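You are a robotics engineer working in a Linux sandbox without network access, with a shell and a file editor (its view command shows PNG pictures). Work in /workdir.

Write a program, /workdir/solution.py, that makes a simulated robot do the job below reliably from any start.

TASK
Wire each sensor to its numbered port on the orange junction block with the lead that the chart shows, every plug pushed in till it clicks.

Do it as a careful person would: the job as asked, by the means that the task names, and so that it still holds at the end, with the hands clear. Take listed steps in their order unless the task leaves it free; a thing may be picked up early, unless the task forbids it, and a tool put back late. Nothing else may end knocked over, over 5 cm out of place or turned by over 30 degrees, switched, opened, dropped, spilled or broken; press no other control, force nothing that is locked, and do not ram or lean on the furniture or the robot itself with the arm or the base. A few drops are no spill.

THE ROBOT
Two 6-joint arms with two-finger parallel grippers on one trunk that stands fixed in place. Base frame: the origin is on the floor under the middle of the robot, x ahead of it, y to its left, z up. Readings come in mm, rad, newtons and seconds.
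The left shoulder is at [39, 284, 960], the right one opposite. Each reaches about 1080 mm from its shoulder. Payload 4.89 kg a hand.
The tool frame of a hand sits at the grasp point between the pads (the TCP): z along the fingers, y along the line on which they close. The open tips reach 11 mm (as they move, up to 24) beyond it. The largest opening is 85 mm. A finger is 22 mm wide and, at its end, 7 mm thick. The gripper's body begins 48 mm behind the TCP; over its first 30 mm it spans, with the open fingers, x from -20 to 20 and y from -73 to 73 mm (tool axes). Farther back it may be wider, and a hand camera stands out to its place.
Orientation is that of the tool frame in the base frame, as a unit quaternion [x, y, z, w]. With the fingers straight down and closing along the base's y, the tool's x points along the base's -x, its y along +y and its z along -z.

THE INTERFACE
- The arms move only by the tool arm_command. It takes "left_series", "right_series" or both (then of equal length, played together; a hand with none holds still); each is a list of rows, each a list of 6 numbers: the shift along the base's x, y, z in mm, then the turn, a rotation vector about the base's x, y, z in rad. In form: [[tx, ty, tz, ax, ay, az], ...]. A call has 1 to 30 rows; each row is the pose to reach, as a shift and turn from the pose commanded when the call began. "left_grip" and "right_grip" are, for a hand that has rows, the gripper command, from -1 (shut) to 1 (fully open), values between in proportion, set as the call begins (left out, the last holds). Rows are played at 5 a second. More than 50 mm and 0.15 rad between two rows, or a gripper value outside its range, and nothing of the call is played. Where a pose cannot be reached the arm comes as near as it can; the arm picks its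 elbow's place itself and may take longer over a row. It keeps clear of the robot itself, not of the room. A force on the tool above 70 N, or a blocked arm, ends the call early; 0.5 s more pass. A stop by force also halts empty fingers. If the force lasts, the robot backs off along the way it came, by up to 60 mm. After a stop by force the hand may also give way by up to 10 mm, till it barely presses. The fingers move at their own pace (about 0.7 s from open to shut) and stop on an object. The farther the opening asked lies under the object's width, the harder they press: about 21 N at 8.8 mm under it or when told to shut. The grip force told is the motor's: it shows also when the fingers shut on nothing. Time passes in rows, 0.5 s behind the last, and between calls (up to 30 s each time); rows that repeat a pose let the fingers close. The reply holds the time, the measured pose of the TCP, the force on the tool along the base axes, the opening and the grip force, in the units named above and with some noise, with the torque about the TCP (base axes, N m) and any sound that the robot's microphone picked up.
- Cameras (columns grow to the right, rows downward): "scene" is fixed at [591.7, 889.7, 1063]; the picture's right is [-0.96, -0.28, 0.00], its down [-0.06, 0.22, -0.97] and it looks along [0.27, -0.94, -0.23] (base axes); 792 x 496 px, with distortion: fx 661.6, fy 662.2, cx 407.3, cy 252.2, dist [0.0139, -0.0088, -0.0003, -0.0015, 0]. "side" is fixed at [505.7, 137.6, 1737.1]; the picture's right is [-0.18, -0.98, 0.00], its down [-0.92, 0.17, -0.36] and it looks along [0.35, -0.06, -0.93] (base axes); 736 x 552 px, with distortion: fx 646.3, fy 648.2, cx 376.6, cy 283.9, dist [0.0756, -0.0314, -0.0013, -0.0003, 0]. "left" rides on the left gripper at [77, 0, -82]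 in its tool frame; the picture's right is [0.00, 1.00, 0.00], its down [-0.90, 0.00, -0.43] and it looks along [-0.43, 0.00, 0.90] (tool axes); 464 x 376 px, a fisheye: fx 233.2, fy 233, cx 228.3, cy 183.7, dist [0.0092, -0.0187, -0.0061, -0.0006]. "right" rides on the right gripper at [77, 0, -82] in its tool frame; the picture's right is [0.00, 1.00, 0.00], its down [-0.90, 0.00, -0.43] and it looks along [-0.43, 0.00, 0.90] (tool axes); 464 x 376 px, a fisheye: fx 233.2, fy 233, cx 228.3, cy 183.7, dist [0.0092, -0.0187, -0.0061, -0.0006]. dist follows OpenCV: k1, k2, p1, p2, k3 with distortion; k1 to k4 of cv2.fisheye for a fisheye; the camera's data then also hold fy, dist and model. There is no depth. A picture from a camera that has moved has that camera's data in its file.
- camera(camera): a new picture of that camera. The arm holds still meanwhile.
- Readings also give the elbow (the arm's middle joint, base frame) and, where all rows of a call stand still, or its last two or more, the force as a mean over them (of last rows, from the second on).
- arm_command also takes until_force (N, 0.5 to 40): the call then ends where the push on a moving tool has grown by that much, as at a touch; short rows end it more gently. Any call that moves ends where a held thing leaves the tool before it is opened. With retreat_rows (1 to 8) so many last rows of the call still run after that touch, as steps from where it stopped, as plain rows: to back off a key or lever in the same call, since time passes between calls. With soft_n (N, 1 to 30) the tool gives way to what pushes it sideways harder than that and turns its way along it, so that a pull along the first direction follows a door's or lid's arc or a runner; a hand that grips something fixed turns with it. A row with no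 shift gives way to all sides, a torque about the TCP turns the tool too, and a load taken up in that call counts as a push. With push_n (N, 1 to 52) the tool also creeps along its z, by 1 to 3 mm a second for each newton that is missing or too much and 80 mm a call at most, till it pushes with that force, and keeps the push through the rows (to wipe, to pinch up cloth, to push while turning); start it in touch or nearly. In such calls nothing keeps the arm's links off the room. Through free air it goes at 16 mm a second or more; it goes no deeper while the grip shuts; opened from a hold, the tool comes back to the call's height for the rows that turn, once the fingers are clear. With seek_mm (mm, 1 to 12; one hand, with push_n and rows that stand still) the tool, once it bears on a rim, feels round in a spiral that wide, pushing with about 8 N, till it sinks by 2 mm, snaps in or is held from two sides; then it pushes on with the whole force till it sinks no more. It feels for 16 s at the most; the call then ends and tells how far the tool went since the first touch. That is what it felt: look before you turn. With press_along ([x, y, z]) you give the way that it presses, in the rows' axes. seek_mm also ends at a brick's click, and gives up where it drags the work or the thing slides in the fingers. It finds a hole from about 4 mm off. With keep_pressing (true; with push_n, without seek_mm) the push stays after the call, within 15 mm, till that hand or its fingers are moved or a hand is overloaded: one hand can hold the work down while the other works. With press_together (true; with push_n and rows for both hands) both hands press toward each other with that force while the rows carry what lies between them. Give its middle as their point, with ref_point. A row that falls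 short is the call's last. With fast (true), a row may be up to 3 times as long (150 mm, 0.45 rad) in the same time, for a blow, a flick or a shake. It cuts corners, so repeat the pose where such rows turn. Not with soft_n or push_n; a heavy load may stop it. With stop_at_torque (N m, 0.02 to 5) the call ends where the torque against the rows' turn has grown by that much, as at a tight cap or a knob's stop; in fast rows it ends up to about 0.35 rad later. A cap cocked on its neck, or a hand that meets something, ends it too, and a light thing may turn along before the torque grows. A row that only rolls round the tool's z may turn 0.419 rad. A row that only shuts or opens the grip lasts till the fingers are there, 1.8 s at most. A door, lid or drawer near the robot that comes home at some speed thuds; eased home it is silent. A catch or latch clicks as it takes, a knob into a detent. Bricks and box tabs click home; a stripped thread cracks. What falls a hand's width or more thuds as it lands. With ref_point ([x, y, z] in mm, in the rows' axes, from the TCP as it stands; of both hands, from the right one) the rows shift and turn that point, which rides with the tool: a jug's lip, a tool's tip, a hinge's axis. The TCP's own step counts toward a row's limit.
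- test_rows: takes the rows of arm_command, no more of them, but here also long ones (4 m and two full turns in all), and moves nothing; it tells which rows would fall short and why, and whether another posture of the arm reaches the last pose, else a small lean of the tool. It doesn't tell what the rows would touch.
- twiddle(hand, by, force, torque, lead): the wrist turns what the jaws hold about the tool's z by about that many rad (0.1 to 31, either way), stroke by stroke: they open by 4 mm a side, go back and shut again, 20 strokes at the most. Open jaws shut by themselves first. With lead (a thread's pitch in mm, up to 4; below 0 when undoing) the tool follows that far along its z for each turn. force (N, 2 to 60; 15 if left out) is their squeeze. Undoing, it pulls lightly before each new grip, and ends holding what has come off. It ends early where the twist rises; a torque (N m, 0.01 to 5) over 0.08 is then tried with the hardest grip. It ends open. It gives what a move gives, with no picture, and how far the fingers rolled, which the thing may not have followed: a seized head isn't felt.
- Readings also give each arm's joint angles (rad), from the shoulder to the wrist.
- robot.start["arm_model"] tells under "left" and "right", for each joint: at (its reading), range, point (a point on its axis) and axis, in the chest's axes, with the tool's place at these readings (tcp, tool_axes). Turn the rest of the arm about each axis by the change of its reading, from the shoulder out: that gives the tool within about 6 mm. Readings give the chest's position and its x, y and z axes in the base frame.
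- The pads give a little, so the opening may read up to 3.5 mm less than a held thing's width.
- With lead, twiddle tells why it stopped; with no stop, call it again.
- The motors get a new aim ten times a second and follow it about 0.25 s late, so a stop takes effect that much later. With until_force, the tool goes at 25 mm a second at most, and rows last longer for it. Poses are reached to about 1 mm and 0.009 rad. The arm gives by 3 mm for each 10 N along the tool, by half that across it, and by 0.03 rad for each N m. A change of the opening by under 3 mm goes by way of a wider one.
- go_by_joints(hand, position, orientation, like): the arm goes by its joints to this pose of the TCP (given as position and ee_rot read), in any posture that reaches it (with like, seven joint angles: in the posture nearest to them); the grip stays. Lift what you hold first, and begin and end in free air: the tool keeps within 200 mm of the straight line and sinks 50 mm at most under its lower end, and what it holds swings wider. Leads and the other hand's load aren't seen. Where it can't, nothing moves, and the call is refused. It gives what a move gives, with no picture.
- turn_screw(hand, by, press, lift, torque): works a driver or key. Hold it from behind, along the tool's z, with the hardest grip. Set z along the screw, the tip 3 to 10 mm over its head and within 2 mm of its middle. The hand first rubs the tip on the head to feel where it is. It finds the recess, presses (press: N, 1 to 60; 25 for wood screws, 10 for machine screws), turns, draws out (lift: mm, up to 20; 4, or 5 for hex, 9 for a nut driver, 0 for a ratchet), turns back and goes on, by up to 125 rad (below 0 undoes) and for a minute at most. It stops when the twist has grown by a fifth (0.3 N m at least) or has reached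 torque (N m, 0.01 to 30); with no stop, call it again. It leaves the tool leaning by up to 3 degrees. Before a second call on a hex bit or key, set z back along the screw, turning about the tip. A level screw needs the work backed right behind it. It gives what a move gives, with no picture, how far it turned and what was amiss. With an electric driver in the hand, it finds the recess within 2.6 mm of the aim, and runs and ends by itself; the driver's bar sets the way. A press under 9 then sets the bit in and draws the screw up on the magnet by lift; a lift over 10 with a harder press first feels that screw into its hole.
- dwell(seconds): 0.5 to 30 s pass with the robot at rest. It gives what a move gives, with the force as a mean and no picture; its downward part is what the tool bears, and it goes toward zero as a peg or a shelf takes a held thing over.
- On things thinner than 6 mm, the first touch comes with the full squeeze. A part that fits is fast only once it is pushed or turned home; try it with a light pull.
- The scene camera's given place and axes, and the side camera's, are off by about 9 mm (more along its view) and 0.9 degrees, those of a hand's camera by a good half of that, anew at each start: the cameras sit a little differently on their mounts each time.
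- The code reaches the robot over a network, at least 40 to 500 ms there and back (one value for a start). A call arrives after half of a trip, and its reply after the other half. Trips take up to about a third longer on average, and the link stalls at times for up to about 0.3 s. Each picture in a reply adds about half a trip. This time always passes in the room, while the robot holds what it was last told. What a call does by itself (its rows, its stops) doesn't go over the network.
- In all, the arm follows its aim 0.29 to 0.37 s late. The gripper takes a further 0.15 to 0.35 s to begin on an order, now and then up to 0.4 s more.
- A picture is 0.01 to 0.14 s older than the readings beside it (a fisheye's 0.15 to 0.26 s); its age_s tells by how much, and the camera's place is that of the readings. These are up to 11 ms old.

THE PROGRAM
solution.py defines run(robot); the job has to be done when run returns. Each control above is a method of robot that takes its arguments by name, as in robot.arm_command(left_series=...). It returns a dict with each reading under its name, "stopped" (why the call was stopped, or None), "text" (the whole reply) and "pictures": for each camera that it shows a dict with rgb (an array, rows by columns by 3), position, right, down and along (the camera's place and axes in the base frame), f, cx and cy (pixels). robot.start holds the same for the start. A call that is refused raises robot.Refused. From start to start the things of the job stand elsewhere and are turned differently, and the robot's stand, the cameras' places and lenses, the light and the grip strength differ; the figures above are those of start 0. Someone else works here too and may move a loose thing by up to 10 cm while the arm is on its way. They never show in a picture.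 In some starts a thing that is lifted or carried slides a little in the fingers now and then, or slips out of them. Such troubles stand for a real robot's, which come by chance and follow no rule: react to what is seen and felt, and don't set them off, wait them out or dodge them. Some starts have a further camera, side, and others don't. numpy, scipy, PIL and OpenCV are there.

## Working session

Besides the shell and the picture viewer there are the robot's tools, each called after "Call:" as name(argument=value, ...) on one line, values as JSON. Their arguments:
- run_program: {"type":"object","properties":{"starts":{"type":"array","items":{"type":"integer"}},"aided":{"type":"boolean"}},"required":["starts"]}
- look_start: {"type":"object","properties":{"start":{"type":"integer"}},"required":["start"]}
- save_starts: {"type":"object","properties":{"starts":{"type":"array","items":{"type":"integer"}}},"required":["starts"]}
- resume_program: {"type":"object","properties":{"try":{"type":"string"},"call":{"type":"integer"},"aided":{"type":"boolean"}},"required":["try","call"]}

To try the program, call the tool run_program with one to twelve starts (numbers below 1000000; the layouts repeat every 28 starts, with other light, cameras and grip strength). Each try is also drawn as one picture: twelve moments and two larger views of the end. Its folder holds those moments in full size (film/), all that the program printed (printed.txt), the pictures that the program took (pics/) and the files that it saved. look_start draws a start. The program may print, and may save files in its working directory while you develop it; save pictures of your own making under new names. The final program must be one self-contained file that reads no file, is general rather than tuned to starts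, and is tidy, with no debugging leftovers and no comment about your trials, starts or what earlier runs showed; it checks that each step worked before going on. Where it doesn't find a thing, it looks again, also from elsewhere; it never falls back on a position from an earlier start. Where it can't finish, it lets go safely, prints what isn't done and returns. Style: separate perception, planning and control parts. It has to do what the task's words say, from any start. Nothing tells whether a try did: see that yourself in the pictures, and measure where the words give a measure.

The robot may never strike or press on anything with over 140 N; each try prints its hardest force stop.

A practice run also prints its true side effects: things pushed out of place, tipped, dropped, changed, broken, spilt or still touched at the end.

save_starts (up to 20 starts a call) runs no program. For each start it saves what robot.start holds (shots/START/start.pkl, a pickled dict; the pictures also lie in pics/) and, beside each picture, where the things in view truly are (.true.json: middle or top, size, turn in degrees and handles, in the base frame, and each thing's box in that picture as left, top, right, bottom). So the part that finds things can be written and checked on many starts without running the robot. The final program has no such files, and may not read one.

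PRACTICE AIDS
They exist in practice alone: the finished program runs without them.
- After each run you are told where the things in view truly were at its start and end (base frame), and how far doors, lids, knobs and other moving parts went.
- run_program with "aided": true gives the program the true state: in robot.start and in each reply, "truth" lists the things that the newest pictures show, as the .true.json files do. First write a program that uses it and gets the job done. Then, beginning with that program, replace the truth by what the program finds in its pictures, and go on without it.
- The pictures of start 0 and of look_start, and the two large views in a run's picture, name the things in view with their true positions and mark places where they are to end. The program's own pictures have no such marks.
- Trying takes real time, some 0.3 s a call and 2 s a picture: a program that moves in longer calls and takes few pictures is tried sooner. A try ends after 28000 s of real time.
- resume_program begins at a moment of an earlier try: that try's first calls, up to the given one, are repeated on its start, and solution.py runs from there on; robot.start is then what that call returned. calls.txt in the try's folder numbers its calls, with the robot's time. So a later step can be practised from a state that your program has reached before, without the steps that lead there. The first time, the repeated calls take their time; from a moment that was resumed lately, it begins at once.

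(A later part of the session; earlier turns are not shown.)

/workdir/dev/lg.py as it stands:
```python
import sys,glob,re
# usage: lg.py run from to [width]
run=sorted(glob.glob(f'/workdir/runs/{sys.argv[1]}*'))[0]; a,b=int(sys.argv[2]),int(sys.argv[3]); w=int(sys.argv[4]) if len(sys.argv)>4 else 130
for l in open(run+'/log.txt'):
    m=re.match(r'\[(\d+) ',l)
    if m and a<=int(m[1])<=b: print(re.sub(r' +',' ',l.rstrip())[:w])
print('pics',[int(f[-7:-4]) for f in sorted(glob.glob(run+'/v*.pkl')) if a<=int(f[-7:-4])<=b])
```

```bash
cd /workdir; cat src/10_view.py src/12_panel.py src/14_chart.py
```

```text
# ======================================================================================
# Perception
# ======================================================================================

# Middle and half width of each colour's hue, in degrees.
HUES = {"red": (0, 11), "orange": (23, 13), "yellow": (52, 15), "green": (130, 45),
        "blue": (218, 26), "purple": (280, 34)}


def hue_and_saturation(rgb):
    hsv = cv2.cvtColor(np.asarray(rgb, np.float32).reshape(-1, 1, 3), cv2.COLOR_RGB2HSV)
    return hsv[:, 0, 0].reshape(np.shape(rgb)[:-1]), hsv[:, 0, 1].reshape(np.shape(rgb)[:-1])


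def hue_distance(hue, colour):
    middle, half_width = HUES[colour]
    return np.abs((hue - middle + 180) % 360 - 180) / half_width


def colour_name(rgb):
    """The name of one colour, given relative to white."""
    hue, saturation = hue_and_saturation(rgb)
    if saturation > 0.35 and np.ptp(rgb) > 0.13:
        return min(HUES, key=lambda colour: hue_distance(hue, colour))
    return "black" if max(rgb) < 0.4 else "grey"


class View:
    """A picture of a hand camera. `mount` is that camera's offset from its given place and axes."""

    def __init__(self, picture, mount, hands):
        self.mount = mount
        left, _, right = np.linalg.svd(np.column_stack([picture[k] for k in ("right", "down", "along")]))
        self.given = Pose(np.array(picture["position"], float), left @ right)
        self.focal = np.array([picture["f"], picture["fy"]])
        self.middle = np.array([picture["cx"], picture["cy"]])
        self.distortion = np.append(np.array(picture["dist"])[3::-1], 1.0)
        self.clear = self._clear_mask(picture["rgb"].shape[:2], hands)
        self.rgb = self._balanced(np.asarray(picture["rgb"], np.float32))
        self._maps = {}

    @property
    def pose(self):
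        return Pose(self.given.to_base(self.mount[:3]), self.given.axes @ turn(self.mount[3:]))

    def project(self, points):
        local = self.pose.from_base(points)
        off_axis = np.hypot(local[..., 0], local[..., 1]) + 1e-9
        angle = np.minimum(np.arctan2(off_axis, local[..., 2]), 1.35)
        radius = angle * np.polyval(self.distortion, angle * angle)
        return local[..., :2] * (radius / off_axis)[..., None] * self.focal + self.middle

    def rays(self, pixels):
        flat = (np.asarray(pixels, float) - self.middle) / self.focal
        radius = angle = np.linalg.norm(flat, axis=-1, keepdims=True) + 1e-9
        for _ in range(8):
            angle = radius / np.polyval(self.distortion, angle * angle)
        return np.concatenate([flat * np.sin(angle) / radius, np.cos(angle)], axis=-1) @ self.pose.axes.T

    def at_height(self, pixels, height):
        rays, place = self.rays(pixels), self.pose.place
        return place + rays * ((height - place[2]) / np.minimum(rays[..., 2], -0.05))[..., None]

    def sample(self, image, points):
        """The image's values where the points appear; zero outside the picture."""
        pixels = self.project(points).astype(np.float32)
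        grid = pixels.reshape(-1, pixels.shape[-2] if pixels.ndim > 1 else 1, 2)
        return cv2.remap(image, grid, None, cv2.INTER_LINEAR).reshape(pixels.shape[:-1] + image.shape[2:])

    def shows(self, points):
        return self.sample(self.clear, points) > 0.5

    def colour_map(self, colour):
        """How much each pixel has of a colour, from 0 to 1."""
        if colour not in self._maps:
            value, chroma = self.rgb.max(axis=2), np.ptp(self.rgb, axis=2)
            strength = chroma / (value + 0.3)
            if colour in HUES:
                strength *= ramp(hue_distance(hue_and_saturation(self.rgb)[0], colour), 1.25, 0.8)
                amount = ramp(strength / np.maximum(cv2.dilate(strength, np.ones((9, 9))), 0.33), 0.2, 0.75)
            else:
                around = cv2.blur(cv2.dilate(np.minimum(value, 1.0), np.ones((31, 31))), (31, 31))
                amount = ramp(value / (around + 0.05), 0.56, 0.2) * ramp(strength, 0.26, 0.13)
            self._maps[colour] = amount.astype(np.float32)
        return self._maps[colour]

    def blank(self, mask, points):
        """Set a mask to zero within the outline of some points."""
        cv2.fillConvexPoly(mask, cv2.convexHull(np.rint(self.project(points)).astype(np.int32)), 0)

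    def blobs(self, colour, smallest):
        """The pixels of each patch of a colour."""
        mask = self.colour_map(colour) * self.clear > 0.6
        labels, count = ndimage.label(ndimage.binary_closing(mask, np.ones((1, 9))))
        sizes = np.bincount(labels.ravel())
        return [np.argwhere(labels == i)[:, ::-1] for i in range(1, count + 1) if sizes[i] >= smallest]

    def _clear_mask(self, shape, hands):
        """One where the picture shows the room, zero on the hands and outside the lens's circle."""
        rows, columns = np.indices(shape)
        radius = np.hypot(columns - self.middle[0], rows - self.middle[1]) / self.focal[0]
        mask = (radius < 1.06).astype(np.float32)
        for pose, opening in hands:
            for box in hand_boxes(opening):
                corners = pose.to_base(box.corners())
                outline = (corners[:, None] + corners[None]).reshape(-1, 3) / 2
                outline = outline[unit(self.pose.from_base(outline))[:, 2] > 0.25]
                if len(outline) > 2 and box.distance(pose.from_base(self.given.place)) > 25:
                    self.blank(mask, outline)
        return cv2.erode(mask, np.ones((5, 5)))

    def _balanced(self, rgb):
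        """Colours relative to the pale table and floor that fill most of each picture."""
        pixels = rgb[self.clear > 0]
        value = pixels.max(axis=1)
        pale = (value > np.percentile(value, 40)) & (np.ptp(pixels, axis=1) < 0.3 * value)
        return rgb / (np.median(pixels[pale] if pale.any() else pixels, axis=0) + 1e-3)


def triangulate(sightings):
    """The point nearest to the rays of (view, pixel) pairs."""
    matrix, vector = np.zeros((3, 3)), np.zeros(3)
    for view, pixel in sightings:
        ray = view.rays(pixel)
        across = np.eye(3) - np.outer(ray, ray)
        matrix += across
        vector += across @ view.pose.place
    return np.linalg.lstsq(matrix, vector, rcond=None)[0]


def plane_grid(pose, xs, ys):
    """Points of a pose's x-y plane, as rows along x."""
    return pose.place + np.outer(xs, pose.axes[:, 0]) + np.outer(ys, pose.axes[:, 1])[:, None]


def peaks(score, spacing, lowest):
    """Rows and columns of a score's local maxima, the best first."""
    found = np.argwhere((score == ndimage.maximum_filter(score, spacing)) & (score > lowest))
    return found[np.argsort(-score[tuple(found.T)])]


# ---- The junction block and the sensors ----------------------------------------------
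# The block's frame lies on its top: x runs along the ports to the reader's right, y away from the reader.

def find_block(views):
    """The rough pose of the long orange block, from two views or more."""
    sightings, directions = [], []
    for view in views:
        bars = []
        for pixels in view.blobs("orange", 300):
            flat = view.at_height(pixels, view.pose.place[2] - 300)
            middle, (width, height), degrees = cv2.minAreaRect(flat[:, :2].astype(np.float32))
            if 2.2 < max(width, height) / (min(width, height) + 1) < 7:
                heading = np.radians(degrees if width > height else degrees + 90)
                bars.append((len(pixels), view.project(np.append(middle, flat[0, 2])), turn(heading * UP) @ AHEAD))
        if bars:
            _, pixel, direction = max(bars, key=lambda bar: bar[0])
            sightings.append((view, pixel))
            directions.append(direction * -np.sign(direction[1]))
    if len(sightings) < 2:
        raise Trouble("the junction block is not in view")
    middle = triangulate(sightings)
    if max(np.linalg.norm(view.project(middle) - pixel) for view, pixel in sightings) > 15:
        raise Trouble("the views disagree on the junction block")
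    return Pose(middle + UP * SOCKET_HEIGHT / 4, frame(UP, np.mean(directions, axis=0)))


def find_ports(views, block):
    """Rough places of the block's ports, from the white labels in front of them."""
    grid, rows = plane_grid(block, np.arange(-170.0, 171), np.arange(-70.0, 71)), []
    for view in views:
        orange = view.sample(view.colour_map("orange"), grid) > 0.5
        holes = ndimage.binary_fill_holes(orange) & ~orange
        patches, count = ndimage.label(ndimage.binary_opening(holes, np.ones((14, 14))))
        value = view.sample(view.rgb.min(axis=2), grid)
        labels = [grid[patches == i].mean(axis=0) for i in range(1, count + 1)
                  if (patches == i).sum() < 600 and np.median(value[patches == i]) > 0.45]
        labels.sort(key=lambda label: label @ block.axes[:, 0])
        rows.append([view.project(label + LABEL_TO_PORT * block.axes[:, 1]) for label in labels])
    count = max(map(len, rows))
    whole = [(view, row) for view, row in zip(views, rows) if len(row) == count]
    if count < 2 or len(whole) < 2:
        raise Trouble("the block's ports are not in view")
    ports = np.array([triangulate([(view, row[i]) for view, row in whole]) for i in range(count)])
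    if np.ptp(ports[:, 2]) > 15 or abs(ports[:, 2].mean() - block.place[2]) > 30:
        raise Trouble("the views disagree on the ports")
    return ports


def ring_points(radii, count):
    angles = np.arange(count) * 2 * np.pi / count
    return np.asarray(radii)[:, None, None] * np.stack([np.cos(angles), np.sin(angles), 0 * angles], axis=-1)


def socket_pixel(view, place, search):
    """The pixel of the round socket near a place, or None if the view does not show it well."""
    sight = place - view.pose.place
    if angle_between(sight, -UP) > 0.95 or not view.shows(place):
        return None
    rings = ring_points(np.arange(2.0, 8.1, 0.75), 20)
    for step, steps in ((1.0, search), (0.3, 3), (0.08, 3)):
        offsets = np.arange(-steps, steps + 1) * step
        centres = plane_grid(Pose(place, np.eye(3)), offsets, offsets).reshape(-1, 3)
        colours = np.minimum(view.sample(view.rgb, centres[:, None, None] + rings), 0.9)
        unround = (colours.var(axis=2).mean(axis=(1, 2)) + 0.002) / (colours.var(axis=(1, 2)).mean(axis=1) + 0.002)
        place = centres[np.argmin(unround)]
    return view.project(place) if unround.min() < 0.3 and view.shows(place + 1.3 * rings).all() else None


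def is_capped(views, port):
    """A black cap covers about three times the area of an open port's hole."""
    span = np.arange(-15.0, 16)
    grid = plane_grid(Pose(port, np.eye(3)), span, span)
    areas = [view.sample(view.colour_map("black"), grid).sum() for view in views if view.shows(grid).all()]
    return len(areas) > 0 and np.median(areas) > 80


def find_sensors(views, block):
    """Rough places of the sockets that stand in line with the ports, beyond the block's ends."""
    xs, ys = np.arange(-420.0, 421), np.arange(-25.0, 26)
    grid, scores = plane_grid(block, xs, ys), []
    for view in views:
        value = cv2.GaussianBlur(view.sample(view.rgb.max(axis=2), grid), (0, 0), 1.0)
        ring = np.min([ndimage.shift(value, offset[:2], order=1) for offset in ring_points([7.0], 8)[0]], axis=0)
        usable = ndimage.binary_erosion(view.shows(grid) & (unit(view.pose.place - grid)[..., 2] > 0.6), iterations=8)
        scores.append(np.ma.array((ring - value) / (ring + value + 0.1), mask=~usable))
    scores = np.ma.stack(scores)
    score = np.ma.median(scores, axis=0).filled(0.0) * (scores.count(axis=0) > 1) * (np.abs(xs) > BLOCK_LENGTH / 2)
    return [grid[row, column] for row, column in peaks(score, 41, 0.36)]


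def calibrate(views, mounts, places, search):
    """Fit the cameras' mounts (in place) and the sockets' places to all the views of those sockets."""
    seen = [(view, i, socket_pixel(view, place, search)) for view in views for i, place in enumerate(places)]
    seen = [(view, i, pixel) for view, i, pixel in seen if pixel is not None]
    if np.bincount([i for _, i, _ in seen], minlength=len(places)).min() < 2:
        raise Trouble("a socket is not seen from two places")
    groups = [(view, [i for v, i, _ in seen if v is view], np.array([p for v, _, p in seen if v is view]))
              for view in views]
    mount_spread = np.tile([3.5, 3.5, 3.5, 0.006, 0.006, 0.006], len(mounts))

    def misses(values):
        for mount, part in zip(mounts, values[:len(mount_spread)].reshape(-1, 6)):
            mount[:] = part
        points = values[len(mount_spread):].reshape(-1, 3)
        pixels = [(view.project(points[index]) - found).ravel() / 0.2 for view, index, found in groups if index]
        return np.concatenate(pixels + [values[:len(mount_spread)] / mount_spread])

    fit = least_squares(misses, np.concatenate([*mounts, np.ravel(places)]), loss="soft_l1", f_scale=1.5, x_scale="jac")
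    if np.median(np.abs(misses(fit.x))) > 2.5:
        raise Trouble("the views disagree on the sockets")
    DEBUG("calib", len(seen), np.median(np.abs(fit.fun)) * .2, np.abs(fit.fun).max() * .2)  # DEV
    return fit.x[len(mount_spread):].reshape(-1, 3)


def row_pose(ports):
    return Pose(np.mean(ports, axis=0), frame(UP, ports[-1] - ports[0]))


def best_views(views, points, count):
    """The views that show all the points, the nearest and steepest first."""
    def coarseness(view):
        sight = view.pose.place - joined([points]).mean(axis=0)
        return sight @ sight / sight[2]

    showing = [view for view in views if view.shows(points).all()]
    if not showing:
        raise Trouble("a part of the panel is not in view")
    return sorted(showing, key=coarseness)[:count]


def glyph(ink):
    """The biggest mark of an ink picture, centred and scaled so that two marks can be correlated."""
    labels, count = ndimage.label(ink > 0.5 * ink.max())
    if count == 0:
        raise Trouble("a number cannot be read")
    ink = ink * ndimage.binary_dilation(labels == np.argmax(np.bincount(labels.ravel())[1:]) + 1, iterations=4)
    indices = np.indices(ink.shape)
    middle = (indices * ink).sum(axis=(1, 2)) / ink.sum()
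    spread = np.sqrt(((indices - middle[:, None, None]) ** 2 * ink).sum(axis=(1, 2)) / ink.sum())
    places = middle[:, None, None] + np.mgrid[-2.2:2.2:28j, -2.4:2.4:20j] * spread[:, None, None]
    mark = ndimage.gaussian_filter(ndimage.map_coordinates(ink, places, order=1), 0.8)
    return unit((mark - ndimage.gaussian_filter(mark, 4.0)).ravel())


def port_number(views, port, block):
    """The glyph on the label in front of a port."""
    span = np.arange(-8.0, 8.01, 0.25)
    grid = plane_grid(Pose(port, block.axes), span, -span - LABEL_TO_PORT)
    value = np.mean([view.sample(view.rgb[..., 0], grid) for view in best_views(views, grid, 2)], axis=0)
    return glyph(ramp(value, 0.85 * np.percentile(value, 75), value.min()))


def sensor_colour(views, socket, block):
    """The colour of the housing round a sensor's socket."""
    grid = plane_grid(Pose(socket, block.axes), [-10.0, -8.0, 8.0, 10.0], np.arange(-20.0, -8.0))
    return colour_name(np.median([view.sample(view.rgb, grid) for view in best_views(views, grid, 5)], axis=(0, 1, 2)))


@dataclass
class Panel:
    block: Pose
    ports: np.ndarray
    numbers: list
    sensors: dict
    caps: np.ndarray

    @property
    def table_height(self):
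        return self.block.place[2] - SOCKET_HEIGHT

    @property
    def rightward(self):
        return self.block.axes[:, 0]

    @property
    def away(self):
        return self.block.axes[:, 1]

    @property
    def sockets(self):
        return np.vstack([self.ports, *self.sensors.values()])


def measure_panel(views, mounts, rough_ports):
    """Measure every socket, and calibrate the cameras on them."""
    capped = np.array([is_capped(views, port) for port in rough_ports])
    ports = calibrate(views, mounts, rough_ports[~capped], search=13)
    ports = calibrate(views, mounts, ports, search=6)
    sockets = calibrate(views, mounts, [*ports, *find_sensors(views, row_pose(ports))], search=3)
    ports, sensors = sockets[:len(ports)], sockets[len(ports):]
    caps = rough_ports[capped] + np.mean(ports - rough_ports[~capped], axis=0)
    block = Pose(np.mean([*ports, *caps], axis=0), row_pose(ports).axes)
    return Panel(block, ports, [port_number(views, port, block) for port in ports],
                 {sensor_colour(views, socket, block): socket for socket in sensors}, caps)


# ---- The chart -----------------------------------------------------------------------
# Each row has a swatch in the sensor's colour, a line in the lead's, and an orange field with the port's number.

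@dataclass
class Wire:
    colour: str
    sockets: list


@dataclass
class Chart:
    board: Box
    wires: list


def find_number_fields(views):
    """The middles of the chart's orange number fields, from the bottom up."""
    def fields(view):
        hulls = [cv2.moments(cv2.convexHull(pixels.astype(np.int32))) for pixels in view.blobs("orange", 100)]
        return [(np.array([hull["m10"], hull["m01"]]) / hull["m00"], hull["m00"]) for hull in hulls if hull["m00"]]

    first, second = views
    places = []
    for (a, area), (b, _) in product(fields(first), fields(second)):
        place = triangulate([(first, a), (second, b)])
        size = np.sqrt(area) * np.linalg.norm(place - first.pose.place) / first.focal[0]
        if np.linalg.norm(first.project(place) - a) < 2 and 25 < size < 55:
            places.append(place)
    columns = [[p for p in places if np.linalg.norm(np.cross(p - a, unit(b - a))) < 6]
               for a, b in product(places, places) if b[2] - a[2] > 20]
    return np.array(sorted(max(columns, key=len, default=[]), key=lambda place: place[2]))


def chart_pose(views, places):
    """The frame of the chart's face at its column of number fields, swung about it till both views agree."""
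    upward = unit(places[-1] - places[0])
    rightward = unit(np.cross(upward, UP))
    axes = np.column_stack([rightward, upward, np.cross(rightward, upward)])

    def agreement(pose):
        grid = plane_grid(pose, np.arange(-360.0, 30, 2), np.arange(-110.0, 110, 2))
        shown = views[0].shows(grid) & views[1].shows(grid)
        a, b = (cv2.GaussianBlur(view.sample(view.rgb.min(axis=2), grid), (0, 0), 1.5)[shown] for view in views)
        return unit(a - a.mean()) @ unit(b - b.mean())

    swings = np.arange(-0.2, 0.2, 0.008)
    return max((Pose(places.mean(axis=0), turn(swing * UP) @ axes) for swing in swings), key=agreement)


def read_row(views, row):
    """The sensor's colour, the lead's colour and the number's glyph of the row with its number field at a pose."""
    def picture(xs, ys):
        grid = plane_grid(row, xs, ys)
        weights = np.array([view.shows(grid) / np.linalg.norm(grid - view.pose.place, axis=-1) ** 12 for view in views])
        if not weights.any(axis=0).all():
            raise Trouble("a part of the chart is hidden")
        shares = weights / weights.sum(axis=0)
        return sum(view.sample(view.rgb, grid) * share[..., None] for view, share in zip(views, shares))

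    strip = picture(-np.arange(35.0, 280), np.arange(-13.0, 14))
    strip /= np.median(strip[-6:], axis=(0, 1))
    paleness = strip.min(axis=2)
    line = np.argmin(ndimage.uniform_filter1d(paleness[:, :40].mean(axis=1), 5))
    swatches, count = ndimage.label(ndimage.binary_erosion(paleness[3:-3].max(axis=0) < 0.85, iterations=5))
    if count == 0:
        raise Trouble("a row of the chart has no sensor")
    number = picture(np.arange(-16.0, 16, 0.5), -np.arange(-15.5, 15.6, 0.5))[..., 2]
    number -= np.minimum(number[:, :4], number[:, -4:]).mean(axis=1, keepdims=True)
    return (colour_name(np.median(strip[4:-4, swatches == count], axis=(0, 1))),
            colour_name(np.median(strip[line, :40], axis=0)),
            glyph(ramp(number, 0.1, number.max())))


def read_chart(views, panel):
    """Which sockets each lead has to join, and where the chart stands."""
    places = find_number_fields(views)
    if len(places) != len(panel.sensors):
        raise Trouble(f"{len(places)} rows are seen on the chart, and {len(panel.sensors)} sensors")
    face = chart_pose(views, places)
    sensors, leads, numbers = zip(*(read_row(views, Pose(place, face.axes)) for place in places))
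    if set(sensors) != set(panel.sensors) or len(set(leads)) != len(leads):
        raise Trouble(f"the chart's colours do not match the sensors: {sensors}, {leads}")
    likeness = np.array(numbers) @ np.array(panel.numbers).T
    DEBUG(sensors, leads, likeness.max(1), np.sort(likeness, 1)[:, -2], likeness.argmax(1))  # DEV
    rows, ports = linear_sum_assignment(-likeness)
    if len(rows) < len(places) or likeness[rows, ports].min() < 0.55:
        raise Trouble("the chart's numbers do not match the open ports")
    wires = [Wire(leads[row], [panel.sensors[sensors[row]], panel.ports[port]]) for row, port in zip(rows, ports)]
    return Chart(Box(Pose(face.to_base(CHART_MIDDLE), face.axes), CHART_HALF_SIZE), wires)
```

```bash
cd /workdir; python3 dev/lg.py 023_start58 440 600 200 | head -120; cat dev/sp.py
```

```text
[455 1442s] survey 8 pur(86,155,0;101)0.67 pur(78,199,0;101)0.66 gre(136,74,0;-102)0.66
[455 1442s] STEP right gre(136,74,0;-102)0.66 LAY DOWN 20 cost 4.5 at 33 open 20 pitch 89 yaw 0 roll 0 NUDGE
[459 1486s] close 0.90 gre(136,74,0;-102)0.71 err [-1.2 0.3 0.9] tilt 90/90 ang 1
[461 1503s] close 0.85 gre(136,74,0;-102)0.74 err [-1.1 0.3 0.9] tilt 90/90 ang 1
[462 1505s] grip cost 4.5 at 33 open 20 pitch 89 yaw 0 roll 0 NUDGE
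[463 1507s] landed [-0.34 -0.51 0.66] [-0.9 0.1 0.5]
[464 1509s] landed [ 0.31 -0.23 -1.54] [-0.4 0.3 -0.4]
[465 1511s] landed [-0.25 -0.05 0.71] [ 0.2 0.4 -0.1]
[466 1513s] gap 14.4 41.0 [-0.09 0.08 0.1 ]
[466 1513s] lay gre(-20,160,7;-51)0.00 err [ 84.5 156.4 8. ] tilt 99/90 ang 50
[469 1525s] TUG stopped in row 7 (ri [-0.4 -1.2 -0.8] [ 848.6 -130.2 890.3]
[473 1541s] TUG stopped in row 7 (ri [-0.5 0.3 -1. ] [ 838.1 -155.4 920.3]
[477 1558s] TUG stopped in row 7 (ri [-1. 0. -1.] [ 839. -156.8 918.4]
[480 1571s] PRINT Trying again: the right hand was held up.
[481 1571s] heard thud
[482 1576s] TUG stopped in row 15 (r [-0.8 0.2 -0.7] [ 837.3 -154.1 918.6]
[507 1646s] survey 8 pur(86,155,0;101)0.69 pur(78,199,0;101)0.66 gre(132,70,0;-102)0.66
[507 1646s] STEP right bla(175,-0,51;-180)0.00 RESEAT 175 cost 0.0 at 33 open 24 pitch 45 yaw 0 roll 0
[512 1669s] grip cost 0.0 at 33 open 24 pitch 45 yaw 0 roll 0
[513 1672s] landed [ 0.44 -0.4 -0.38] [ 0.4 -0.4 -0.1]
[514 1675s] landed [ 0.59 -0.3 -0.25] [ 0.3 -0.8 -0.3]
[515 1677s] gap 15.9 41.7 [ 0.1 -0.13 0.01]
[516 1677s] heard pop
[516 1681s] pull None [ 0.29 0.2 16.65] [ 0. -0.3 0.4]
[523 1701s] held 0.82 dtip [ 1.05 0.49 -3.41] dang 1.8 prior err [-1.8 0.1 4.6] tilt 0/2 ang 2 seen err [-1.6 0.7 1.1] tilt 2/2 ang 4 F [0.7 0.5 0.2]
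[530 1726s] low [ 0.14 -1. 2.11] [-0.3 -0.4 -1. ]
[532 1729s] touch [ 0.94 0.29 -3.2 ] [-0.6 0.7 0.6]
[533 1729s] heard snap
[533 1733s] push 10.81 [-2.04 -0.35 10.53] ['snap']
[553 1786s] survey 8 pur(86,155,0;101)0.71 pur(78,199,0;101)0.66 gre(132,70,0;-102)0.66
[553 1786s] STEP right gre(132,70,0;-102)0.66 LAY DOWN 20 cost 5.6 at 191 open 26 pitch 89 yaw 0 roll -0
[558 1811s] grip cost 5.6 at 191 open 26 pitch 89 yaw 0 roll -0
[559 1814s] landed [-0.12 0.43 -0.04] [-0.7 0.3 0.7]
[560 1816s] gap 3.7 40.9 [-0.25 0.15 -0.08]
[563 1831s] lay gre(-20,168,39;-72)0.00 err [ 97.8 152.4 40.2] tilt 99/90 ang 32
[596 1950s] survey 8 pur(86,155,0;101)0.70 pur(78,199,0;101)0.65 gre(-31,164,0;-77)0.57
[596 1950s] STEP left gre(-31,164,0;-77)0.57 PLUG IN 20 cost 1.9 at 30 open 26 pitch 64 yaw 0 roll 0
[600 1970s] close 0.95 gre(-31,165,0;-77)0.67 err [-0.6 0.2 0.9] tilt 90/90 ang 1
pics [445, 446, 448, 449, 451, 452, 454, 455, 459, 461, 483, 484, 497, 498, 500, 501, 503, 504, 506, 507, 522, 523, 543, 544, 546, 547, 549, 550, 552, 553, 586, 587, 589, 590, 592, 593, 595, 596, 600]
# usage: sp.py run scale cols callnumbers...   -> tmp/a.png
exec(open('/workdir/dev/load.py').read())
run,scale,cols=sys.argv[1],float(sys.argv[2]),int(sys.argv[3]); ims=[]
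for a in sys.argv[4:]:
    f=sorted(glob.glob(rdir(run)+f'/film/{int(a[1:]):02d}_*'))[0] if a[0]=='f' else pic_path(run,int(a))
    im=cv2.imread(f); im=cv2.resize(im,None,fx=scale,fy=scale,interpolation=cv2.INTER_CUBIC if scale>=1 else cv2.INTER_AREA)
    cv2.putText(im,a,(5,18),0,0.6,(0,0,255),2); ims.append(im)
cv2.imwrite('/workdir/tmp/a.png',mont(ims,cols))
```

```bash
cd /workdir; cat src/32_plan.py
```

```text
# ---- Grips ---------------------------------------------------------------------------

def both_ways(*sizes):
    return (0.0, *(sign * size for size in sizes for sign in (-1, 1)))


@dataclass
class GripStyle:
    """What a grip may be like: its distance from the plug's tip and the angle between fingers and plug
    (each the best first), its turn about the plug, its turn about the vertical, and how far the fingers
    nudge the plug sideways before they land."""
    spots: tuple
    pitches: tuple
    rolls: tuple = both_ways(0.08, 0.13)
    yaws: tuple = both_ways(*np.arange(1, 9) / 10)
    nudges: tuple = both_ways(9.0, 14.0)

    def choices(self):
        """Rows of cost, pitch, roll, yaw, nudge, distance from the tip and room beside the plug, the cheapest first."""
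        turns = {*product(self.rolls, self.yaws, [0.0]), *product(self.rolls[:3], self.yaws[:7], self.nudges)}
        return sorted((1.7 * abs(pitch - self.pitches[0]) / np.ptp(self.pitches) + 2 * abs(roll) + 5 * abs(yaw)
                       + 0.5 * np.sqrt(abs(nudge)) + 0.1 * abs(spot - self.spots[0]) + 0.15 * (6 - margin),
                       pitch, roll, yaw, nudge, spot, margin)
                      for pitch, (roll, yaw, nudge), spot, margin in product(self.pitches, turns, self.spots, (6, 3)))


FOR_PLUGGING = GripStyle((GRIP_SPOT, 30.5, 38.0), (0.79, 0.96, 1.12))
FOR_LIFTING = GripStyle((GRIP_SPOT, 39.0, 25.0, 17.0), (1.55, 1.25, 1.85, 0.96, 2.2, 0.7))


@dataclass
class Grip:
    """`way` is the last poses of the open hand, `held` the plug as it will lie in the tool frame."""
    side: str
    plug: Plug
    from_tip: float
    way: list
    opening: float
    held: Plug
    cost: float = 0.0


def radius_at(from_tip):
    return PLUG_RADIUS if from_tip < BODY_END else CABLE_RADIUS


def housing_tops(bench, spacing):
    return joined(plane_grid(box.pose.shifted(box.half[2] * UP),
                             *(np.linspace(-half, half, int(2 * half / spacing) + 2) for half in box.half[:2]))
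                  for box in bench.housings)


def panel_tops(bench):
    """Points on top of the housings and of the plugs that are seated in them."""
    return joined([housing_tops(bench, 20), *(plug.point(np.array([BODY_END, 70.0])) for plug in bench.seated)])


def lift_over(things, points):
    """How far points have to be raised to pass well over things."""
    pairs = cKDTree(level(things)).sparse_distance_matrix(cKDTree(level(points)), 22.0, output_type="ndarray")
    return (things[pairs["i"], 2] - points[pairs["j"], 2] + 15).max(initial=0.0)


class Obstacles:
    """What a hand at a plug must keep clear of (housings, other plugs, the chart) or had better spare (cables)."""

    def __init__(self, bench, target, from_tip=GRIP_SPOT):
        self.bench, self.tops = bench, panel_tops(bench)
        rings = [plug.rings(np.arange(4.0, 70 if plug in bench.seated else 50, 5), 6.5)
                 for plug in bench.plugs if plug is not target]
        own = cable_points(plug.cable for plug in bench.plugs if plug.colour == target.colour)
        cables = [cable_points(plug.cable for plug in bench.plugs if plug.colour != target.colour),
                  own[np.linalg.norm(np.cross(own - target.middle, target.axis), axis=1) > 9]]
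        self.solid, self.cables = (points[np.linalg.norm(level(points - target.point(from_tip)), axis=1) < 200]
                                   for points in (joined([*rings, housing_tops(bench, 4)]), joined(cables)))

    def allow(self, arm, pose):
        """Whether an arm reaches a pose with its wrist clear of the panel."""
        return arm.reaches(pose) and lift_over(self.tops, arm.underside(pose)) == 0

    def room(self, pose, opening):
        """The least distance of the fingertips, and of the rest of the hand, from anything solid."""
        boxes, local = hand_boxes(opening), pose.from_base(self.solid)
        distances = [box.distance(local).min(initial=50.0) for box in boxes]
        corners = pose.to_base(np.vstack([box.corners() for box in boxes]))
        chart = self.bench.chart.board.distance(corners).min() - 4
        table = corners[16:, 2].min() - self.bench.panel.table_height
        return min(distances[:2]), min(*distances[2:], chart, table)

    def cable_in_the_way(self, pose, opening):
        """About how many millimetres of cable the hand meets as it comes down to a pose."""
        lowered = pose.from_base(self.cables[:, None] - np.outer([0.0, 15.0, 35.0, 60.0, 90.0], UP))
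        return 2 * np.any([box.distance(lowered) < 2 for box in hand_boxes(opening)], axis=(0, 2)).sum()

    def cable_between(self, pose, opening, heights):
        """About how many millimetres of cable lie, at some heights, over where the fingertips land and close."""
        sweep = Box(Pose((FINGER_TIP - 19) * UP, np.eye(3)), np.array([PAD_HALF_WIDTH, opening / 2 + 7.4, 19]))
        lowered = pose.from_base(self.cables[:, None] - np.outer(heights, UP))
        return 2 * ramp(sweep.distance(lowered).min(axis=1), 4.0, 1.0).sum()

    def camera_caught(self, pose):
        """How likely the camera, which is a hook on its stalk, dips under a cable as the hand comes down to a pose."""
        offsets = self.cables - pose.to_base(CAMERA_BODY)
        above, near = ramp(offsets[:, 2], 5.0, 20.0), ramp(np.linalg.norm(level(offsets), axis=1), 50.0, 25.0)
        return (above * near).max(initial=0.0)

    def cable_cost(self, pose, opening):
        """The cost of the cables that a hand would pinch, close round, brush or hook as it comes down to a pose."""
        return (min(10.0, 1.5 * self.cable_between(pose, opening, (-CABLE_RADIUS, 15.0)))
                + min(6.0, 0.3 * self.cable_between(pose, opening - 15, (50.0, 80.0, 110.0)))
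                + min(5.0, 0.035 * self.cable_in_the_way(pose, opening)) + 3 * self.camera_caught(pose))


def grip_pose(plug, table_height, opening, pitch, roll, yaw, from_tip):
    """A pose that takes a plug with the lower corners of the pads, the fingers at `pitch` to its axis.

    With a yaw the closing fingers turn the plug by that much. Also gives how far the corners reach past the
    plug's axis, and the plug as it will lie in the tool frame."""
    axis = turn(yaw * UP) @ plug.axis
    down = turn(roll * axis) @ frame(axis, -UP)[:, 0]
    axes = frame(np.cos(pitch) * axis + np.sin(pitch) * down, axis)
    spot, radius = plug.point(from_tip), radius_at(from_tip)
    lowest = table_height + 0.1 * radius + (opening / 2 + 7) * abs(axes[2, 1])
    bite = min(15.0 - radius, (spot[2] - lowest) / -down[2])
    corner = np.array([-PAD_HALF_WIDTH * np.sign(np.cos(pitch)), 0.0, FINGER_TIP])
    contact = corner - bite * (down @ axes) + np.clip(-bite / np.tan(2 * pitch), -9, 9) * (axis @ axes)
    held = Plug(plug.colour, contact + (from_tip - PLUG_LENGTH / 2) * (axis @ axes), axis @ axes)
    return Pose(spot - axes @ contact, axes), bite, held


def best_grip(plug, style, bench, arms, dearest):
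    """The cheapest grip on a plug that one of the arms reaches with room for its hand, or None."""
    radius, obstacles, best = radius_at(style.spots[0]), Obstacles(bench, plug, style.spots[0]), None
    for cost, pitch, roll, yaw, nudge, spot, margin in style.choices():
        if cost >= dearest:
            break
        opening = round(2 * (PLUG_RADIUS / np.cos(yaw) + 9 * abs(np.tan(yaw)) + margin))
        pose, bite, held = grip_pose(plug, bench.panel.table_height, opening, pitch, roll, yaw, spot)
        aside, over_cable = nudge * level(pose.axes[:, 1]), 2.3 * CABLE_RADIUS * UP
        shifts = (over_cable, over_cable + aside + 2.5 * unit(aside), aside)
        way = [pose.shifted(shift) for shift in shifts] if nudge else [pose]
        sides = [side for side, arm in arms.items()
                 if bite > 0.55 * radius and arm.reaches(pose.shifted(50 * UP)) and obstacles.allow(arm, way[-1])]
        if not sides:
            continue
        tips, rest = np.min([obstacles.room(each, opening) for each in way[::2]], axis=0)
        if tips < 1 or rest < 3:
            continue
        cost += (0.5 * max(0.0, radius - 1 - bite) + 0.3 * max(0.0, 5 - tips) + 0.15 * max(0.0, 10 - rest)
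                 + obstacles.cable_cost(way[-1], opening))
        if cost < dearest:
            best, dearest = Grip(nearest_side(sides, pose), plug, spot, way, opening, held, cost), cost
    return best


def nearest_side(sides, pose):
    return max(sides, key=lambda side: OUTWARD[side] * pose.to_base(-200 * UP)[1])


def is_fenced(plug, place, bench):
    """Whether lifting a lead at a place would draw it up through the loop of another one."""
    for wire in bench.chart.wires:
        lead = bench.ends_of(wire.colour)
        if (lead and wire.colour != plug.colour and area_distance(lead, place)[0] < 3
                and passes_under(plug, lead, 4.0 if bench.open_sockets(wire) else -3.0)):
            return True
    return False


def plug_grip(plug, style, bench, arms, dearest):
    """The cheapest grip of a style on a loose plug, or None."""
    return None if is_fenced(plug, plug.middle, bench) else best_grip(plug, style, bench, arms, dearest)


def cable_grip(plug, best_length, bench, arms, dearest, cost_per_mm=0.03, for_mate=False):
    """The cheapest grip on a plug's cable near a length from that plug (or from its mate), or None.

    The grip's plug is a stand-in: it lies where the plug would be if the cable ran straight from the fingers."""
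    lengths = TRACE_STEP * np.arange(len(plug.cable))
    lengths, sign = (CABLE_LENGTH - lengths, -1) if for_mate else (lengths, 1)
    best = None
    for i in sorted(range(2, len(lengths) - 1), key=lambda i: abs(lengths[i] - best_length)):
        place, axis = plug.cable[i], sign * unit(plug.cable[i - 1] - plug.cable[i + 1])
        extra = 1.5 + cost_per_mm * abs(lengths[i] - best_length)
        if extra < dearest and abs(axis[2]) < 0.8 and not (plug in bench.loose and is_fenced(plug, place, bench)):
            stand_in = Plug(plug.colour, place + (lengths[i] + PLUG_LENGTH / 2) * axis, axis)
            style = GripStyle((PLUG_LENGTH + lengths[i],), FOR_LIFTING.pitches,
                              rolls=both_ways(0.3, 0.6), yaws=both_ways(0.3, 0.6), nudges=())
            grip = best_grip(stand_in, style, bench, arms, min(dearest - extra, 6.0))
            if grip:
                grip.cost += extra
                best, dearest = grip, grip.cost
    return best


def lifting_grip(plug, bench, arms):
    """The cheapest grip, on a loose plug or on its cable, that will do to lay it down elsewhere, or None."""
    grip = plug_grip(plug, FOR_LIFTING, bench, arms, 8.0)
    return (cable_grip(plug, 0.0, bench, arms, grip.cost if grip else 12.0) or grip
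            or best_grip(plug, FOR_LIFTING, bench, arms, 25.0))


# ---- Carrying ------------------------------------------------------------------------

def holding_pose(held, tip, axis, beyond):
    """The hand's pose that puts the held plug's tip at a place, along an axis, with the fingers toward `beyond`."""
    axes = frame(axis, beyond) @ frame(held.axis, np.cross(held.axis, LEFTWARD)).T
    return Pose(tip - axes @ held.tip, axes)


def plugging_pose(held, tip, heading):
    return holding_pose(held, tip, -UP, heading)


def carrying_pose(held, tip, heading, arm):
    """The most upright pose in reach with the held plug's tip at a place. Its cable then falls toward the heading."""
    plugging = plugging_pose(held, tip, heading)
    for angle in np.arange(angle_between(plugging.axes[:, 2], -UP), 0.0, -0.15):
        pose = plugging.turned(angle * np.cross(UP, heading), tip)
        if arm.reaches(pose.shifted(80 * UP)):
            return pose
    return plugging


def usual_hold(colour):
    """A plug as it lies in the fingers after the best grip for plugging."""
    lying = Plug(colour, PLUG_RADIUS * UP, AHEAD)
    return grip_pose(lying, 0.0, RELEASE_OPENING, FOR_PLUGGING.pitches[0], 0.0, 0.0, GRIP_SPOT)[2]


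def plugging_heading(held, plug, bench, arm):
    """The best heading for a hand that holds a plug in its seat, or None if arm or fingertips cannot get there."""
    fingertip = plugging_pose(held, plug.tip, bench.panel.away).to_base(hand_boxes(2 * PLUG_RADIUS)[0].corners())
    if fingertip[:, 2].min() < plug.point(PIN_END)[2]:
        return None
    obstacles, choices = Obstacles(bench, plug), []
    for swing in np.arange(-7, 8) * 0.13:
        heading = turn(swing * UP) @ bench.panel.away
        pose = plugging_pose(held, plug.tip, heading)
        low, high, higher = (arm.reaches(pose.shifted(rise * UP + 10 * heading)) for rise in (-5, 75, 140))
        if low and high:
            room = min(obstacles.room(pose, RELEASE_OPENING)[1], 15.0)
            if room > 1:
                brushed = min(1.0, 0.01 * obstacles.cable_in_the_way(pose, RELEASE_OPENING))
                cost = abs(swing) - 0.1 * room + brushed + 1.5 * obstacles.camera_caught(pose) - higher
                choices.append((cost, heading))
    return min(choices, key=lambda choice: choice[0])[1] if choices else None


def tethered(place, colour, from_tip, bench):
    """A place for a spot of a lead, drawn toward the lead's seated end as far as the cable between them needs."""
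    longest = SLACK_SHARE * (CABLE_LENGTH - max(0.0, from_tip - PLUG_LENGTH))
    for plug in bench.seated_of(colour):
        span = place - plug.point(PLUG_LENGTH)
        allowed = np.sqrt(max(0.0, longest ** 2 - span[2] ** 2))
        place = place - unit(level(span)) * max(0.0, np.linalg.norm(level(span)) - allowed)
    return place


def clear_way(goals, bench, arm, held=None):
    """Poses along a way, raised so that the wrist, the hand and a held plug pass over the panel and the other leads."""
    poses = [goals[0], *arm.path(goals[0], goals[1:], 25.0, 0.12)]
    cables = [plug.cable if not held or plug.colour != held.colour else plug.cable[:14 * (plug in bench.seated)]
              for plug in bench.plugs]
    tops = panel_tops(bench)
    things = joined([tops, *cables])
    if held:
        hand = joined([held.tip * min(1.0, 60 / np.linalg.norm(held.tip)), hand_points(2 * PLUG_RADIUS)])
    else:
        hand = hand_points(FULL_OPENING)
    lifts = [max(lift_over(things, pose.to_base(hand)), lift_over(tops, arm.underside(pose))) for pose in poses]
    apart = np.abs(np.subtract.outer(*[np.arange(len(poses))] * 2))
    lifts = np.max(lifts - 20 * np.maximum(apart - 1, 0), axis=1)
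    return [pose.shifted(lift * UP) for pose, lift in zip(poses, lifts)]


def rounding_depth(plug, bench):
    """How far from the panel a loose plug has to pass, so that its cable comes out from under the wired loops."""
    return max((bench.panel.block.from_base(joined(end.cable for end in loop))[:, 1].max() + 40
                for loop in bench.loops if passes_under(plug, loop, 4.0)), default=0.0)


def carrying_way(held, grip, hand, socket, heading, bench, arm):
    """A way from the table to above a socket. It keeps low, so that the rest of the lead is not thrown over,
< truncated lines 285-315 >
...+ length * axes))[0] for length in (-30, 0, 25)], axis=0)
    costs = 0.2 * np.maximum(0.0, 40 - space) + 0.008 * np.abs(depth - 125)
    for loop in bench.loops:
        costs += 0.15 * np.maximum(0.0, 45 - area_distance(loop, middles))
    moves = level(middles - now.middle)
    costs += 0.004 * (np.linalg.norm(moves, axis=1) + np.abs(across - block.from_base(socket)[0]))
    costs += 3 * slack * (1 + np.sum(unit(moves) * axes, axis=1)) + 0.3 * (1 - axes @ now.axis)
    for mate in bench.ends_of(now.colour):
        seated = mate in bench.seated
        pulls = level(middles - (mate.middle if seated else mate.cable[-1]))
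        costs += 1.5 * (1 - slack) * (1 - np.sum(unit(pulls) * axes, axis=1))
        costs += 0.02 * np.maximum(0.0, np.abs(np.linalg.norm(pulls, axis=1) - 250) - 60)
        if seated:
            spans = np.linalg.norm(pulls + (PLUG_LENGTH / 2 - from_tip) * axes, axis=1)
            costs += 100 * (spans > SLACK_SHARE * (CABLE_LENGTH - from_tip))
    return ((costs[i], Plug(now.colour, middles[i], axes[i])) for i in np.argsort(costs)[:1500] if costs[i] < 100)


def laying_pose(held, grip, hand, socket, bench, arms):
    """The hand's pose that lays the held plug on a free spot where it is easy to take again, or None."""
    best, lowest = None, np.inf
    for cost, plug in laying_spots(held.to_base(hand), grip.from_tip, socket, bench):
        if cost >= lowest:
            break
        flat, again = (holding_pose(hold, plug.tip, plug.axis, -UP) for hold in (held, usual_hold(held.colour)))
        poses = (flat.turned(lean * bench.panel.rightward, plug.point(grip.from_tip)).shifted(25 * lean * UP)
                 for lean in (0.0, 0.25, 0.5))
        pose = next(filter(arms[grip.side].reaches, poses), None)
        cost += 4 * all(not arm.reaches(again.shifted(20 * bench.panel.away)) for arm in arms.values())
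        if pose and cost < lowest:
            obstacles = Obstacles(bench, plug, (grip.from_tip + GRIP_SPOT) / 2)
            room = min(*obstacles.room(pose, RELEASE_OPENING), *obstacles.room(again, RELEASE_OPENING))
            if room > 6 and obstacles.allow(arms[grip.side], pose):
                best, lowest = pose, cost
    return best


def drawing_way(held, grip, hand, bench, arm):
    """A way that draws a plug backward by its cable, out from under what lies on it."""
    backward = -min(grip.from_tip, 110.0) * unit(level(hand.axes @ held.axis))
    return clear_way([hand.shifted(10 * UP), hand.shifted(10 * UP + backward)], bench, arm, held)


def laying_way(held, grip, hand, goal, bench, arm):
    """A way to just above a laying pose. A plug that dangles over the panel is hoisted, any other is drawn along."""
    dangling = max(0.0, grip.from_tip - GRIP_SPOT)
    if bench.panel.block.from_base(held.to_base(hand).tip)[1] > 30:
        goals = [hand.shifted(25 * UP)]
    else:
        height = bench.panel.block.place[2] + 90 + dangling
        places = [hand.place, goal.place + dangling * level(goal.axes @ held.axis)]
        goals = [Pose(tethered(level(place) + height * UP, held.colour, grip.from_tip, bench), pose.axes)
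                 for place, pose in zip(places, (hand, goal))]
    return clear_way([*goals, goal.shifted(25 * UP)], bench, arm, held)


def flipping_way(plug, from_tip, held, hand, bench):
    """A way that swings the loop of a wired lead, held at some distance from a plug, over to the panel's front.

    It dips to the table, since the loop springs back, and comes up again, so that the cable is let go slack."""
    panel, spot = bench.panel, held.to_base(hand).point(from_tip)
    span = next(mate for mate in bench.seated_of(plug.colour) if mate is not plug).middle - plug.middle
    near, far = 0.95 * SLACK_SHARE * np.array([from_tip - PLUG_LENGTH, CABLE_LENGTH + PLUG_LENGTH - from_tip])
    share = np.clip((near ** 2 - far ** 2) / (2 * span @ span) + 0.5, -0.15, 1.15)
    hinge = plug.point(PLUG_LENGTH) + share * span
    radius = np.sqrt(max(0.0, min(near ** 2 - share ** 2 * (span @ span), far ** 2)))
    dip = np.arctan2(hinge[2] - panel.table_height - 20, radius)
    angles = np.append(np.linspace(np.arctan2((spot - hinge)[2], (spot - hinge) @ panel.away), np.pi + dip, 18), np.pi)
    places = hinge + radius * (np.outer(np.cos(angles), panel.away) + np.outer(np.sin(angles), UP))
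    places += np.outer(ramp(angles - angles[0], 1.0, 0.0), spot - places[0])
    crosswise = np.copysign(1.0, hand.axes[:, 0] @ panel.rightward) * panel.rightward
    leaning = turn_between(hand.axes, frame(turn(panel.rightward) @ -UP, crosswise))
    way = [hand.turned(share * leaning, spot).shifted(place - spot)
           for share, place in zip(ramp(angles - angles[0], 0.0, 1.6), places)]
    return [pose.shifted(max(0.0, panel.table_height + 4 - lowest_point(pose)) * UP) for pose in way]


def lowest_point(hand):
    return hand.to_base(hand_points(RELEASE_OPENING))[:, 2].min()


def sinking_way(held, hand, bench, arm):
    """A way straight down, as near to the table as the other things allow."""
    drop = max(0.0, lowest_point(hand) - bench.panel.table_height - 30)
    return clear_way([hand.shifted(-drop * UP)], bench, arm, held)


def rising_pose(hand, panel):
    """A pose above all cables with the fingers straight down, so that none stays on them."""
    rise = max(0.0, panel.block.place[2] + FREE_HEIGHT - hand.place[2])
    return Pose(hand.place + rise * UP, frame(-UP, np.cross(hand.axes[:, 1], -UP)))


def tipped_pose(hand, tilt, panel):
    """The hand, turned about its palm to a tilt from upright: a turn about the tool's x and one about its y."""
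    return hand.turned(turn_between(hand.axes, rising_pose(hand, panel).axes @ turn([*tilt, 0.0])), hand.to_base(PALM))


def freeing_way(hand, tilt, panel):
    """A way that tips a hand with a cable on it, takes it over the sockets to slacken that, then rises."""
    tipped = tipped_pose(hand, tilt, panel)
    depth = (tipped.to_base(CAMERA_BODY if tilt[1] < 0 else PALM) - panel.block.place) @ panel.away
    slack = tipped.shifted(max(0.0, panel.block.place[2] + 70 - lowest_point(tipped)) * UP - depth * panel.away)
    top = rising_pose(slack, panel)
    return [slack, Pose(top.place, slack.axes), top]


# ---- The order of the work -----------------------------------------------------------

PLUG_IN, RESEAT, LAY_DOWN, FLIP = "plug in", "reseat", "lay down", "flip"


@dataclass
class Step:
    action: str
    plug: Plug
    grip: Grip
    socket: np.ndarray = None

    @property
    def cost(self):
        return max(0.2 * self.grip.cost, self.grip.cost - 4) if self.action == PLUG_IN else 4 + 0.2 * self.grip.cost


@dataclass
class Effort:
    """The steps spent on a lead since its last click, and how many of the latest ones failed."""
    steps: int = 0
    failures: int = 0

    @property
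    def needs_moving(self):
        return self.failures % 3 == 2


def hindrance(first, later, bench):
    """How much the loop of a lead, once wired, would lie over a later lead, and what else speaks against this order:
    a loop behind the later lead's sockets, or that lead lying on top of the first."""
    block, plugs = bench.panel.block, bench.loose_of(later.colour)
    left, right = np.sort(block.from_base(np.array(first.sockets))[:, 0])
    depth = np.interp(right - left, [140, 200, 275, 330], [195, 170, 130, 120])

    def inside(points):
        shares = (block.from_base(joined(points))[:, :2] - [(left + right) / 2, 0]) / [(right - left) / 2 + 20, depth]
        return ramp(np.linalg.norm(shares, axis=1), 1.25, 0.9).sum()

    spanned = sum(left < block.from_base(socket)[0] < right for socket in bench.open_sockets(later))
    buried = any(passes_under(plug, plugs, 6.0) for plug in bench.loose_of(first.colour))
    return (inside(plug.middle for plug in plugs) + 0.05 * inside(plug.cable for plug in plugs),
            spanned * depth / 400 + 1.3 * buried)


def lead_costs(bench):
    """For each lead still to wire, the least hindrance among all the orders that begin with it."""
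    wires = {wire.colour: wire for wire in bench.chart.wires if bench.open_sockets(wire)}
    pairs = {(a, b): np.array(hindrance(wires[a], wires[b], bench)) for a, b in permutations(wires, 2)}

    def total(order):
        sums = [sum((pairs[a, b] for b in order[i + 1:]), np.zeros(2)) for i, a in enumerate(order)]
        return sum(min(covered, 1.0) + rest for covered, rest in sums)

    return {colour: 8 * min(total(order) for order in permutations(wires) if order[0] == colour) for colour in wires}


def socket_for(plug, wire, bench):
    """The socket that a loose plug has to take so that the bend, which its cable keeps, spans the sockets untwisted."""
    sockets = sorted(bench.open_sockets(wire), key=lambda socket: socket @ bench.panel.rightward)
    mates = [mate for mate in bench.loose_of(plug.colour) if mate is not plug]
    outline = joined([plug.cable, *(mate.cable[::-1] for mate in mates), *(mate.tip for mate in mates)]) - plug.tip
    bends_left = np.cross(outline[:-1], outline[1:])[:, 2].sum() > 0
    return sockets[-1 if bends_left else 0]


def plug_step(plug, socket, bench, arms, effort):
    """What to do with a loose plug, or None: into its socket if it can be taken well, else to a better place."""
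    seat = seated_plug(plug.colour, socket)
    able = {side: arm for side, arm in arms.items()
            if not effort.needs_moving and plugging_heading(usual_hold(plug.colour), seat, bench, arm) is not None}
    grip = plug_grip(plug, FOR_PLUGGING, bench, able, 7.5)
    if grip:
        return Step(PLUG_IN, plug, grip, socket)
    grip = lifting_grip(plug, bench, arms)
    return grip and Step(LAY_DOWN, plug, grip, socket)


def reseating_step(bench, arms, efforts):
    """A step that plugs a doubtful plug in anew, or None."""
    for plug in (plug for plug in bench.doubtful if efforts[plug.colour].failures < 2):
        held = usual_hold(plug.colour)
        for side in sorted(arms, key=lambda side: -OUTWARD[side] * plug.middle[1]):
            heading = plugging_heading(held, plug, bench, arms[side])
            if heading is not None:
                pose = plugging_pose(held, plug.tip + 4 * UP, heading)
                grip = Grip(side, plug, GRIP_SPOT, [pose.shifted(-35 * pose.axes[:, 2]), pose], RELEASE_OPENING, held)
                return Step(RESEAT, plug, grip, plug.point(PIN_END))
    return None


def flipping_step(bench, arms, efforts):
    """A step that takes the loop of the lead just wired off the leads that it covers, or None.

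    The loop is taken nearer to its outer plug, so that it ends askew and leaves the sockets between its plugs clear.
    A loop between sockets far apart is left alone: it would spring back."""
    loop = bench.seated_of(bench.seated[-1].colour) if bench.seated else []
    if len(loop) < 2 or efforts[loop[0].colour].steps > 1:
        return None
    inner, outer = sorted(loop, key=lambda plug: np.linalg.norm(plug.middle - bench.panel.block.place))
    span = np.linalg.norm(outer.middle - inner.middle)
    covers = any(area_distance(loop, plug.middle)[0] < 20 or np.sum(area_distance(loop, plug.cable) < 0) > 3
                 for plug in bench.loose)
    if span > CABLE_LENGTH / 2 or not covers:
        return None
    grips = [(plug, cable_grip(plug, CABLE_LENGTH / 2 + share * span, bench, arms, 7.5, cost_per_mm=0.07))
             for plug, share in ((outer, -0.3), (inner, 0.3))]
    return next((Step(FLIP, plug, grip) for plug, grip in grips if grip and grip.from_tip > 0.4 * CABLE_LENGTH), None)


def fetching_step(wire, bench, arms):
    """A step that brings the unseen plug of a begun lead back by its cable, or None."""
    plug = bench.seated_of(wire.colour)[0]
    grip = cable_grip(plug, 30.0, bench, arms, 11.0, for_mate=True)
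    return grip and Step(LAY_DOWN, plug, grip, bench.open_sockets(wire)[0])


def turn_cost(plug, socket, wire, bench):
    """How ill it suits to begin a lead with this plug: its mate should stay behind it, and toward the other socket."""
    toward_other = unit(sum(wire.sockets) - 2 * socket)
    return sum(3 * ramp((plug.point(100.0) - mate.point(100.0)) @ bench.panel.away, 0, 30)
               + 6 * ramp((mate.middle - socket) @ toward_other, 20, -20)
               for mate in bench.loose_of(plug.colour) if mate is not plug)


def next_step(bench, arms, efforts):
    """The step to do next, or None. A begun lead is finished first."""
    best = reseating_step(bench, arms, efforts) or flipping_step(bench, arms, efforts)
    if best:
        return best
    costs, candidates, lowest = lead_costs(bench), [], np.inf
    for wire in (wire for wire in bench.chart.wires if bench.open_sockets(wire)):
        plugs, effort, begun = bench.loose_of(wire.colour), efforts[wire.colour], len(bench.seated_of(wire.colour))
        rank = costs[wire.colour] + 5 * max(0, effort.steps - 3) + 4 * (2 - begun - len(plugs)) - 25 * begun
        sockets = [socket_for(plug, wire, bench) for plug in plugs]
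        turn_costs = [turn_cost(plug, socket, wire, bench) for plug, socket in zip(plugs, sockets)]
        for plug, socket, cost in zip(plugs, sockets, turn_costs):
            candidates.append((rank + cost - min(turn_costs) + 4 * (plug.likeness < SURE),
                               partial(plug_step, plug, socket, bench, arms, effort)))
        if begun and not plugs:
            candidates.append((rank, partial(fetching_step, wire, bench, arms)))
    for rank, plan in sorted(candidates, key=lambda candidate: candidate[0]):
        step = plan() if rank < lowest else None
        if step and rank + step.cost < lowest:
            best, lowest = step, rank + step.cost
    return best


# ---- Places to look from -------------------------------------------------------------

def survey_poses(panel, spread, depth, height, lean):
    """Poses of both hands with their cameras to either side of the panel's middle."""
    middle = (panel.sockets.min(axis=0) + panel.sockets.max(axis=0)) / 2
    return {side: camera_pose(middle + panel.block.axes @ [-OUTWARD[side] * spread, depth, height], panel.away, lean)
            for side in SIDES}


def watching_pose(side, place, bench, arm):
    """A pose above the cables from which the free hand sees the other hand's plug from the side."""
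    panel, choices = bench.panel, []
    outward, rise = -OUTWARD[side] * panel.rightward, max(85.0, panel.block.place[2] + 165 - place[2])
    for aside, behind in ((205, 95), (225, 45), (275, 60)):
        pose = camera_pose(place + aside * outward + behind * panel.away + rise * UP,
                           (0.75 - 0.0055 * behind) * panel.away - outward, 0.8)
        choices.append(clear_way([pose], bench, arm)[0])
    return min(choices, key=lambda pose: round(pose.place[2]))


def parking_pose(side, panel):
    """A pose that leaves the table to the other hand."""
    return camera_pose(np.array([560.0, OUTWARD[side] * 480, panel.table_height + 340]), AHEAD, 0.3)
```

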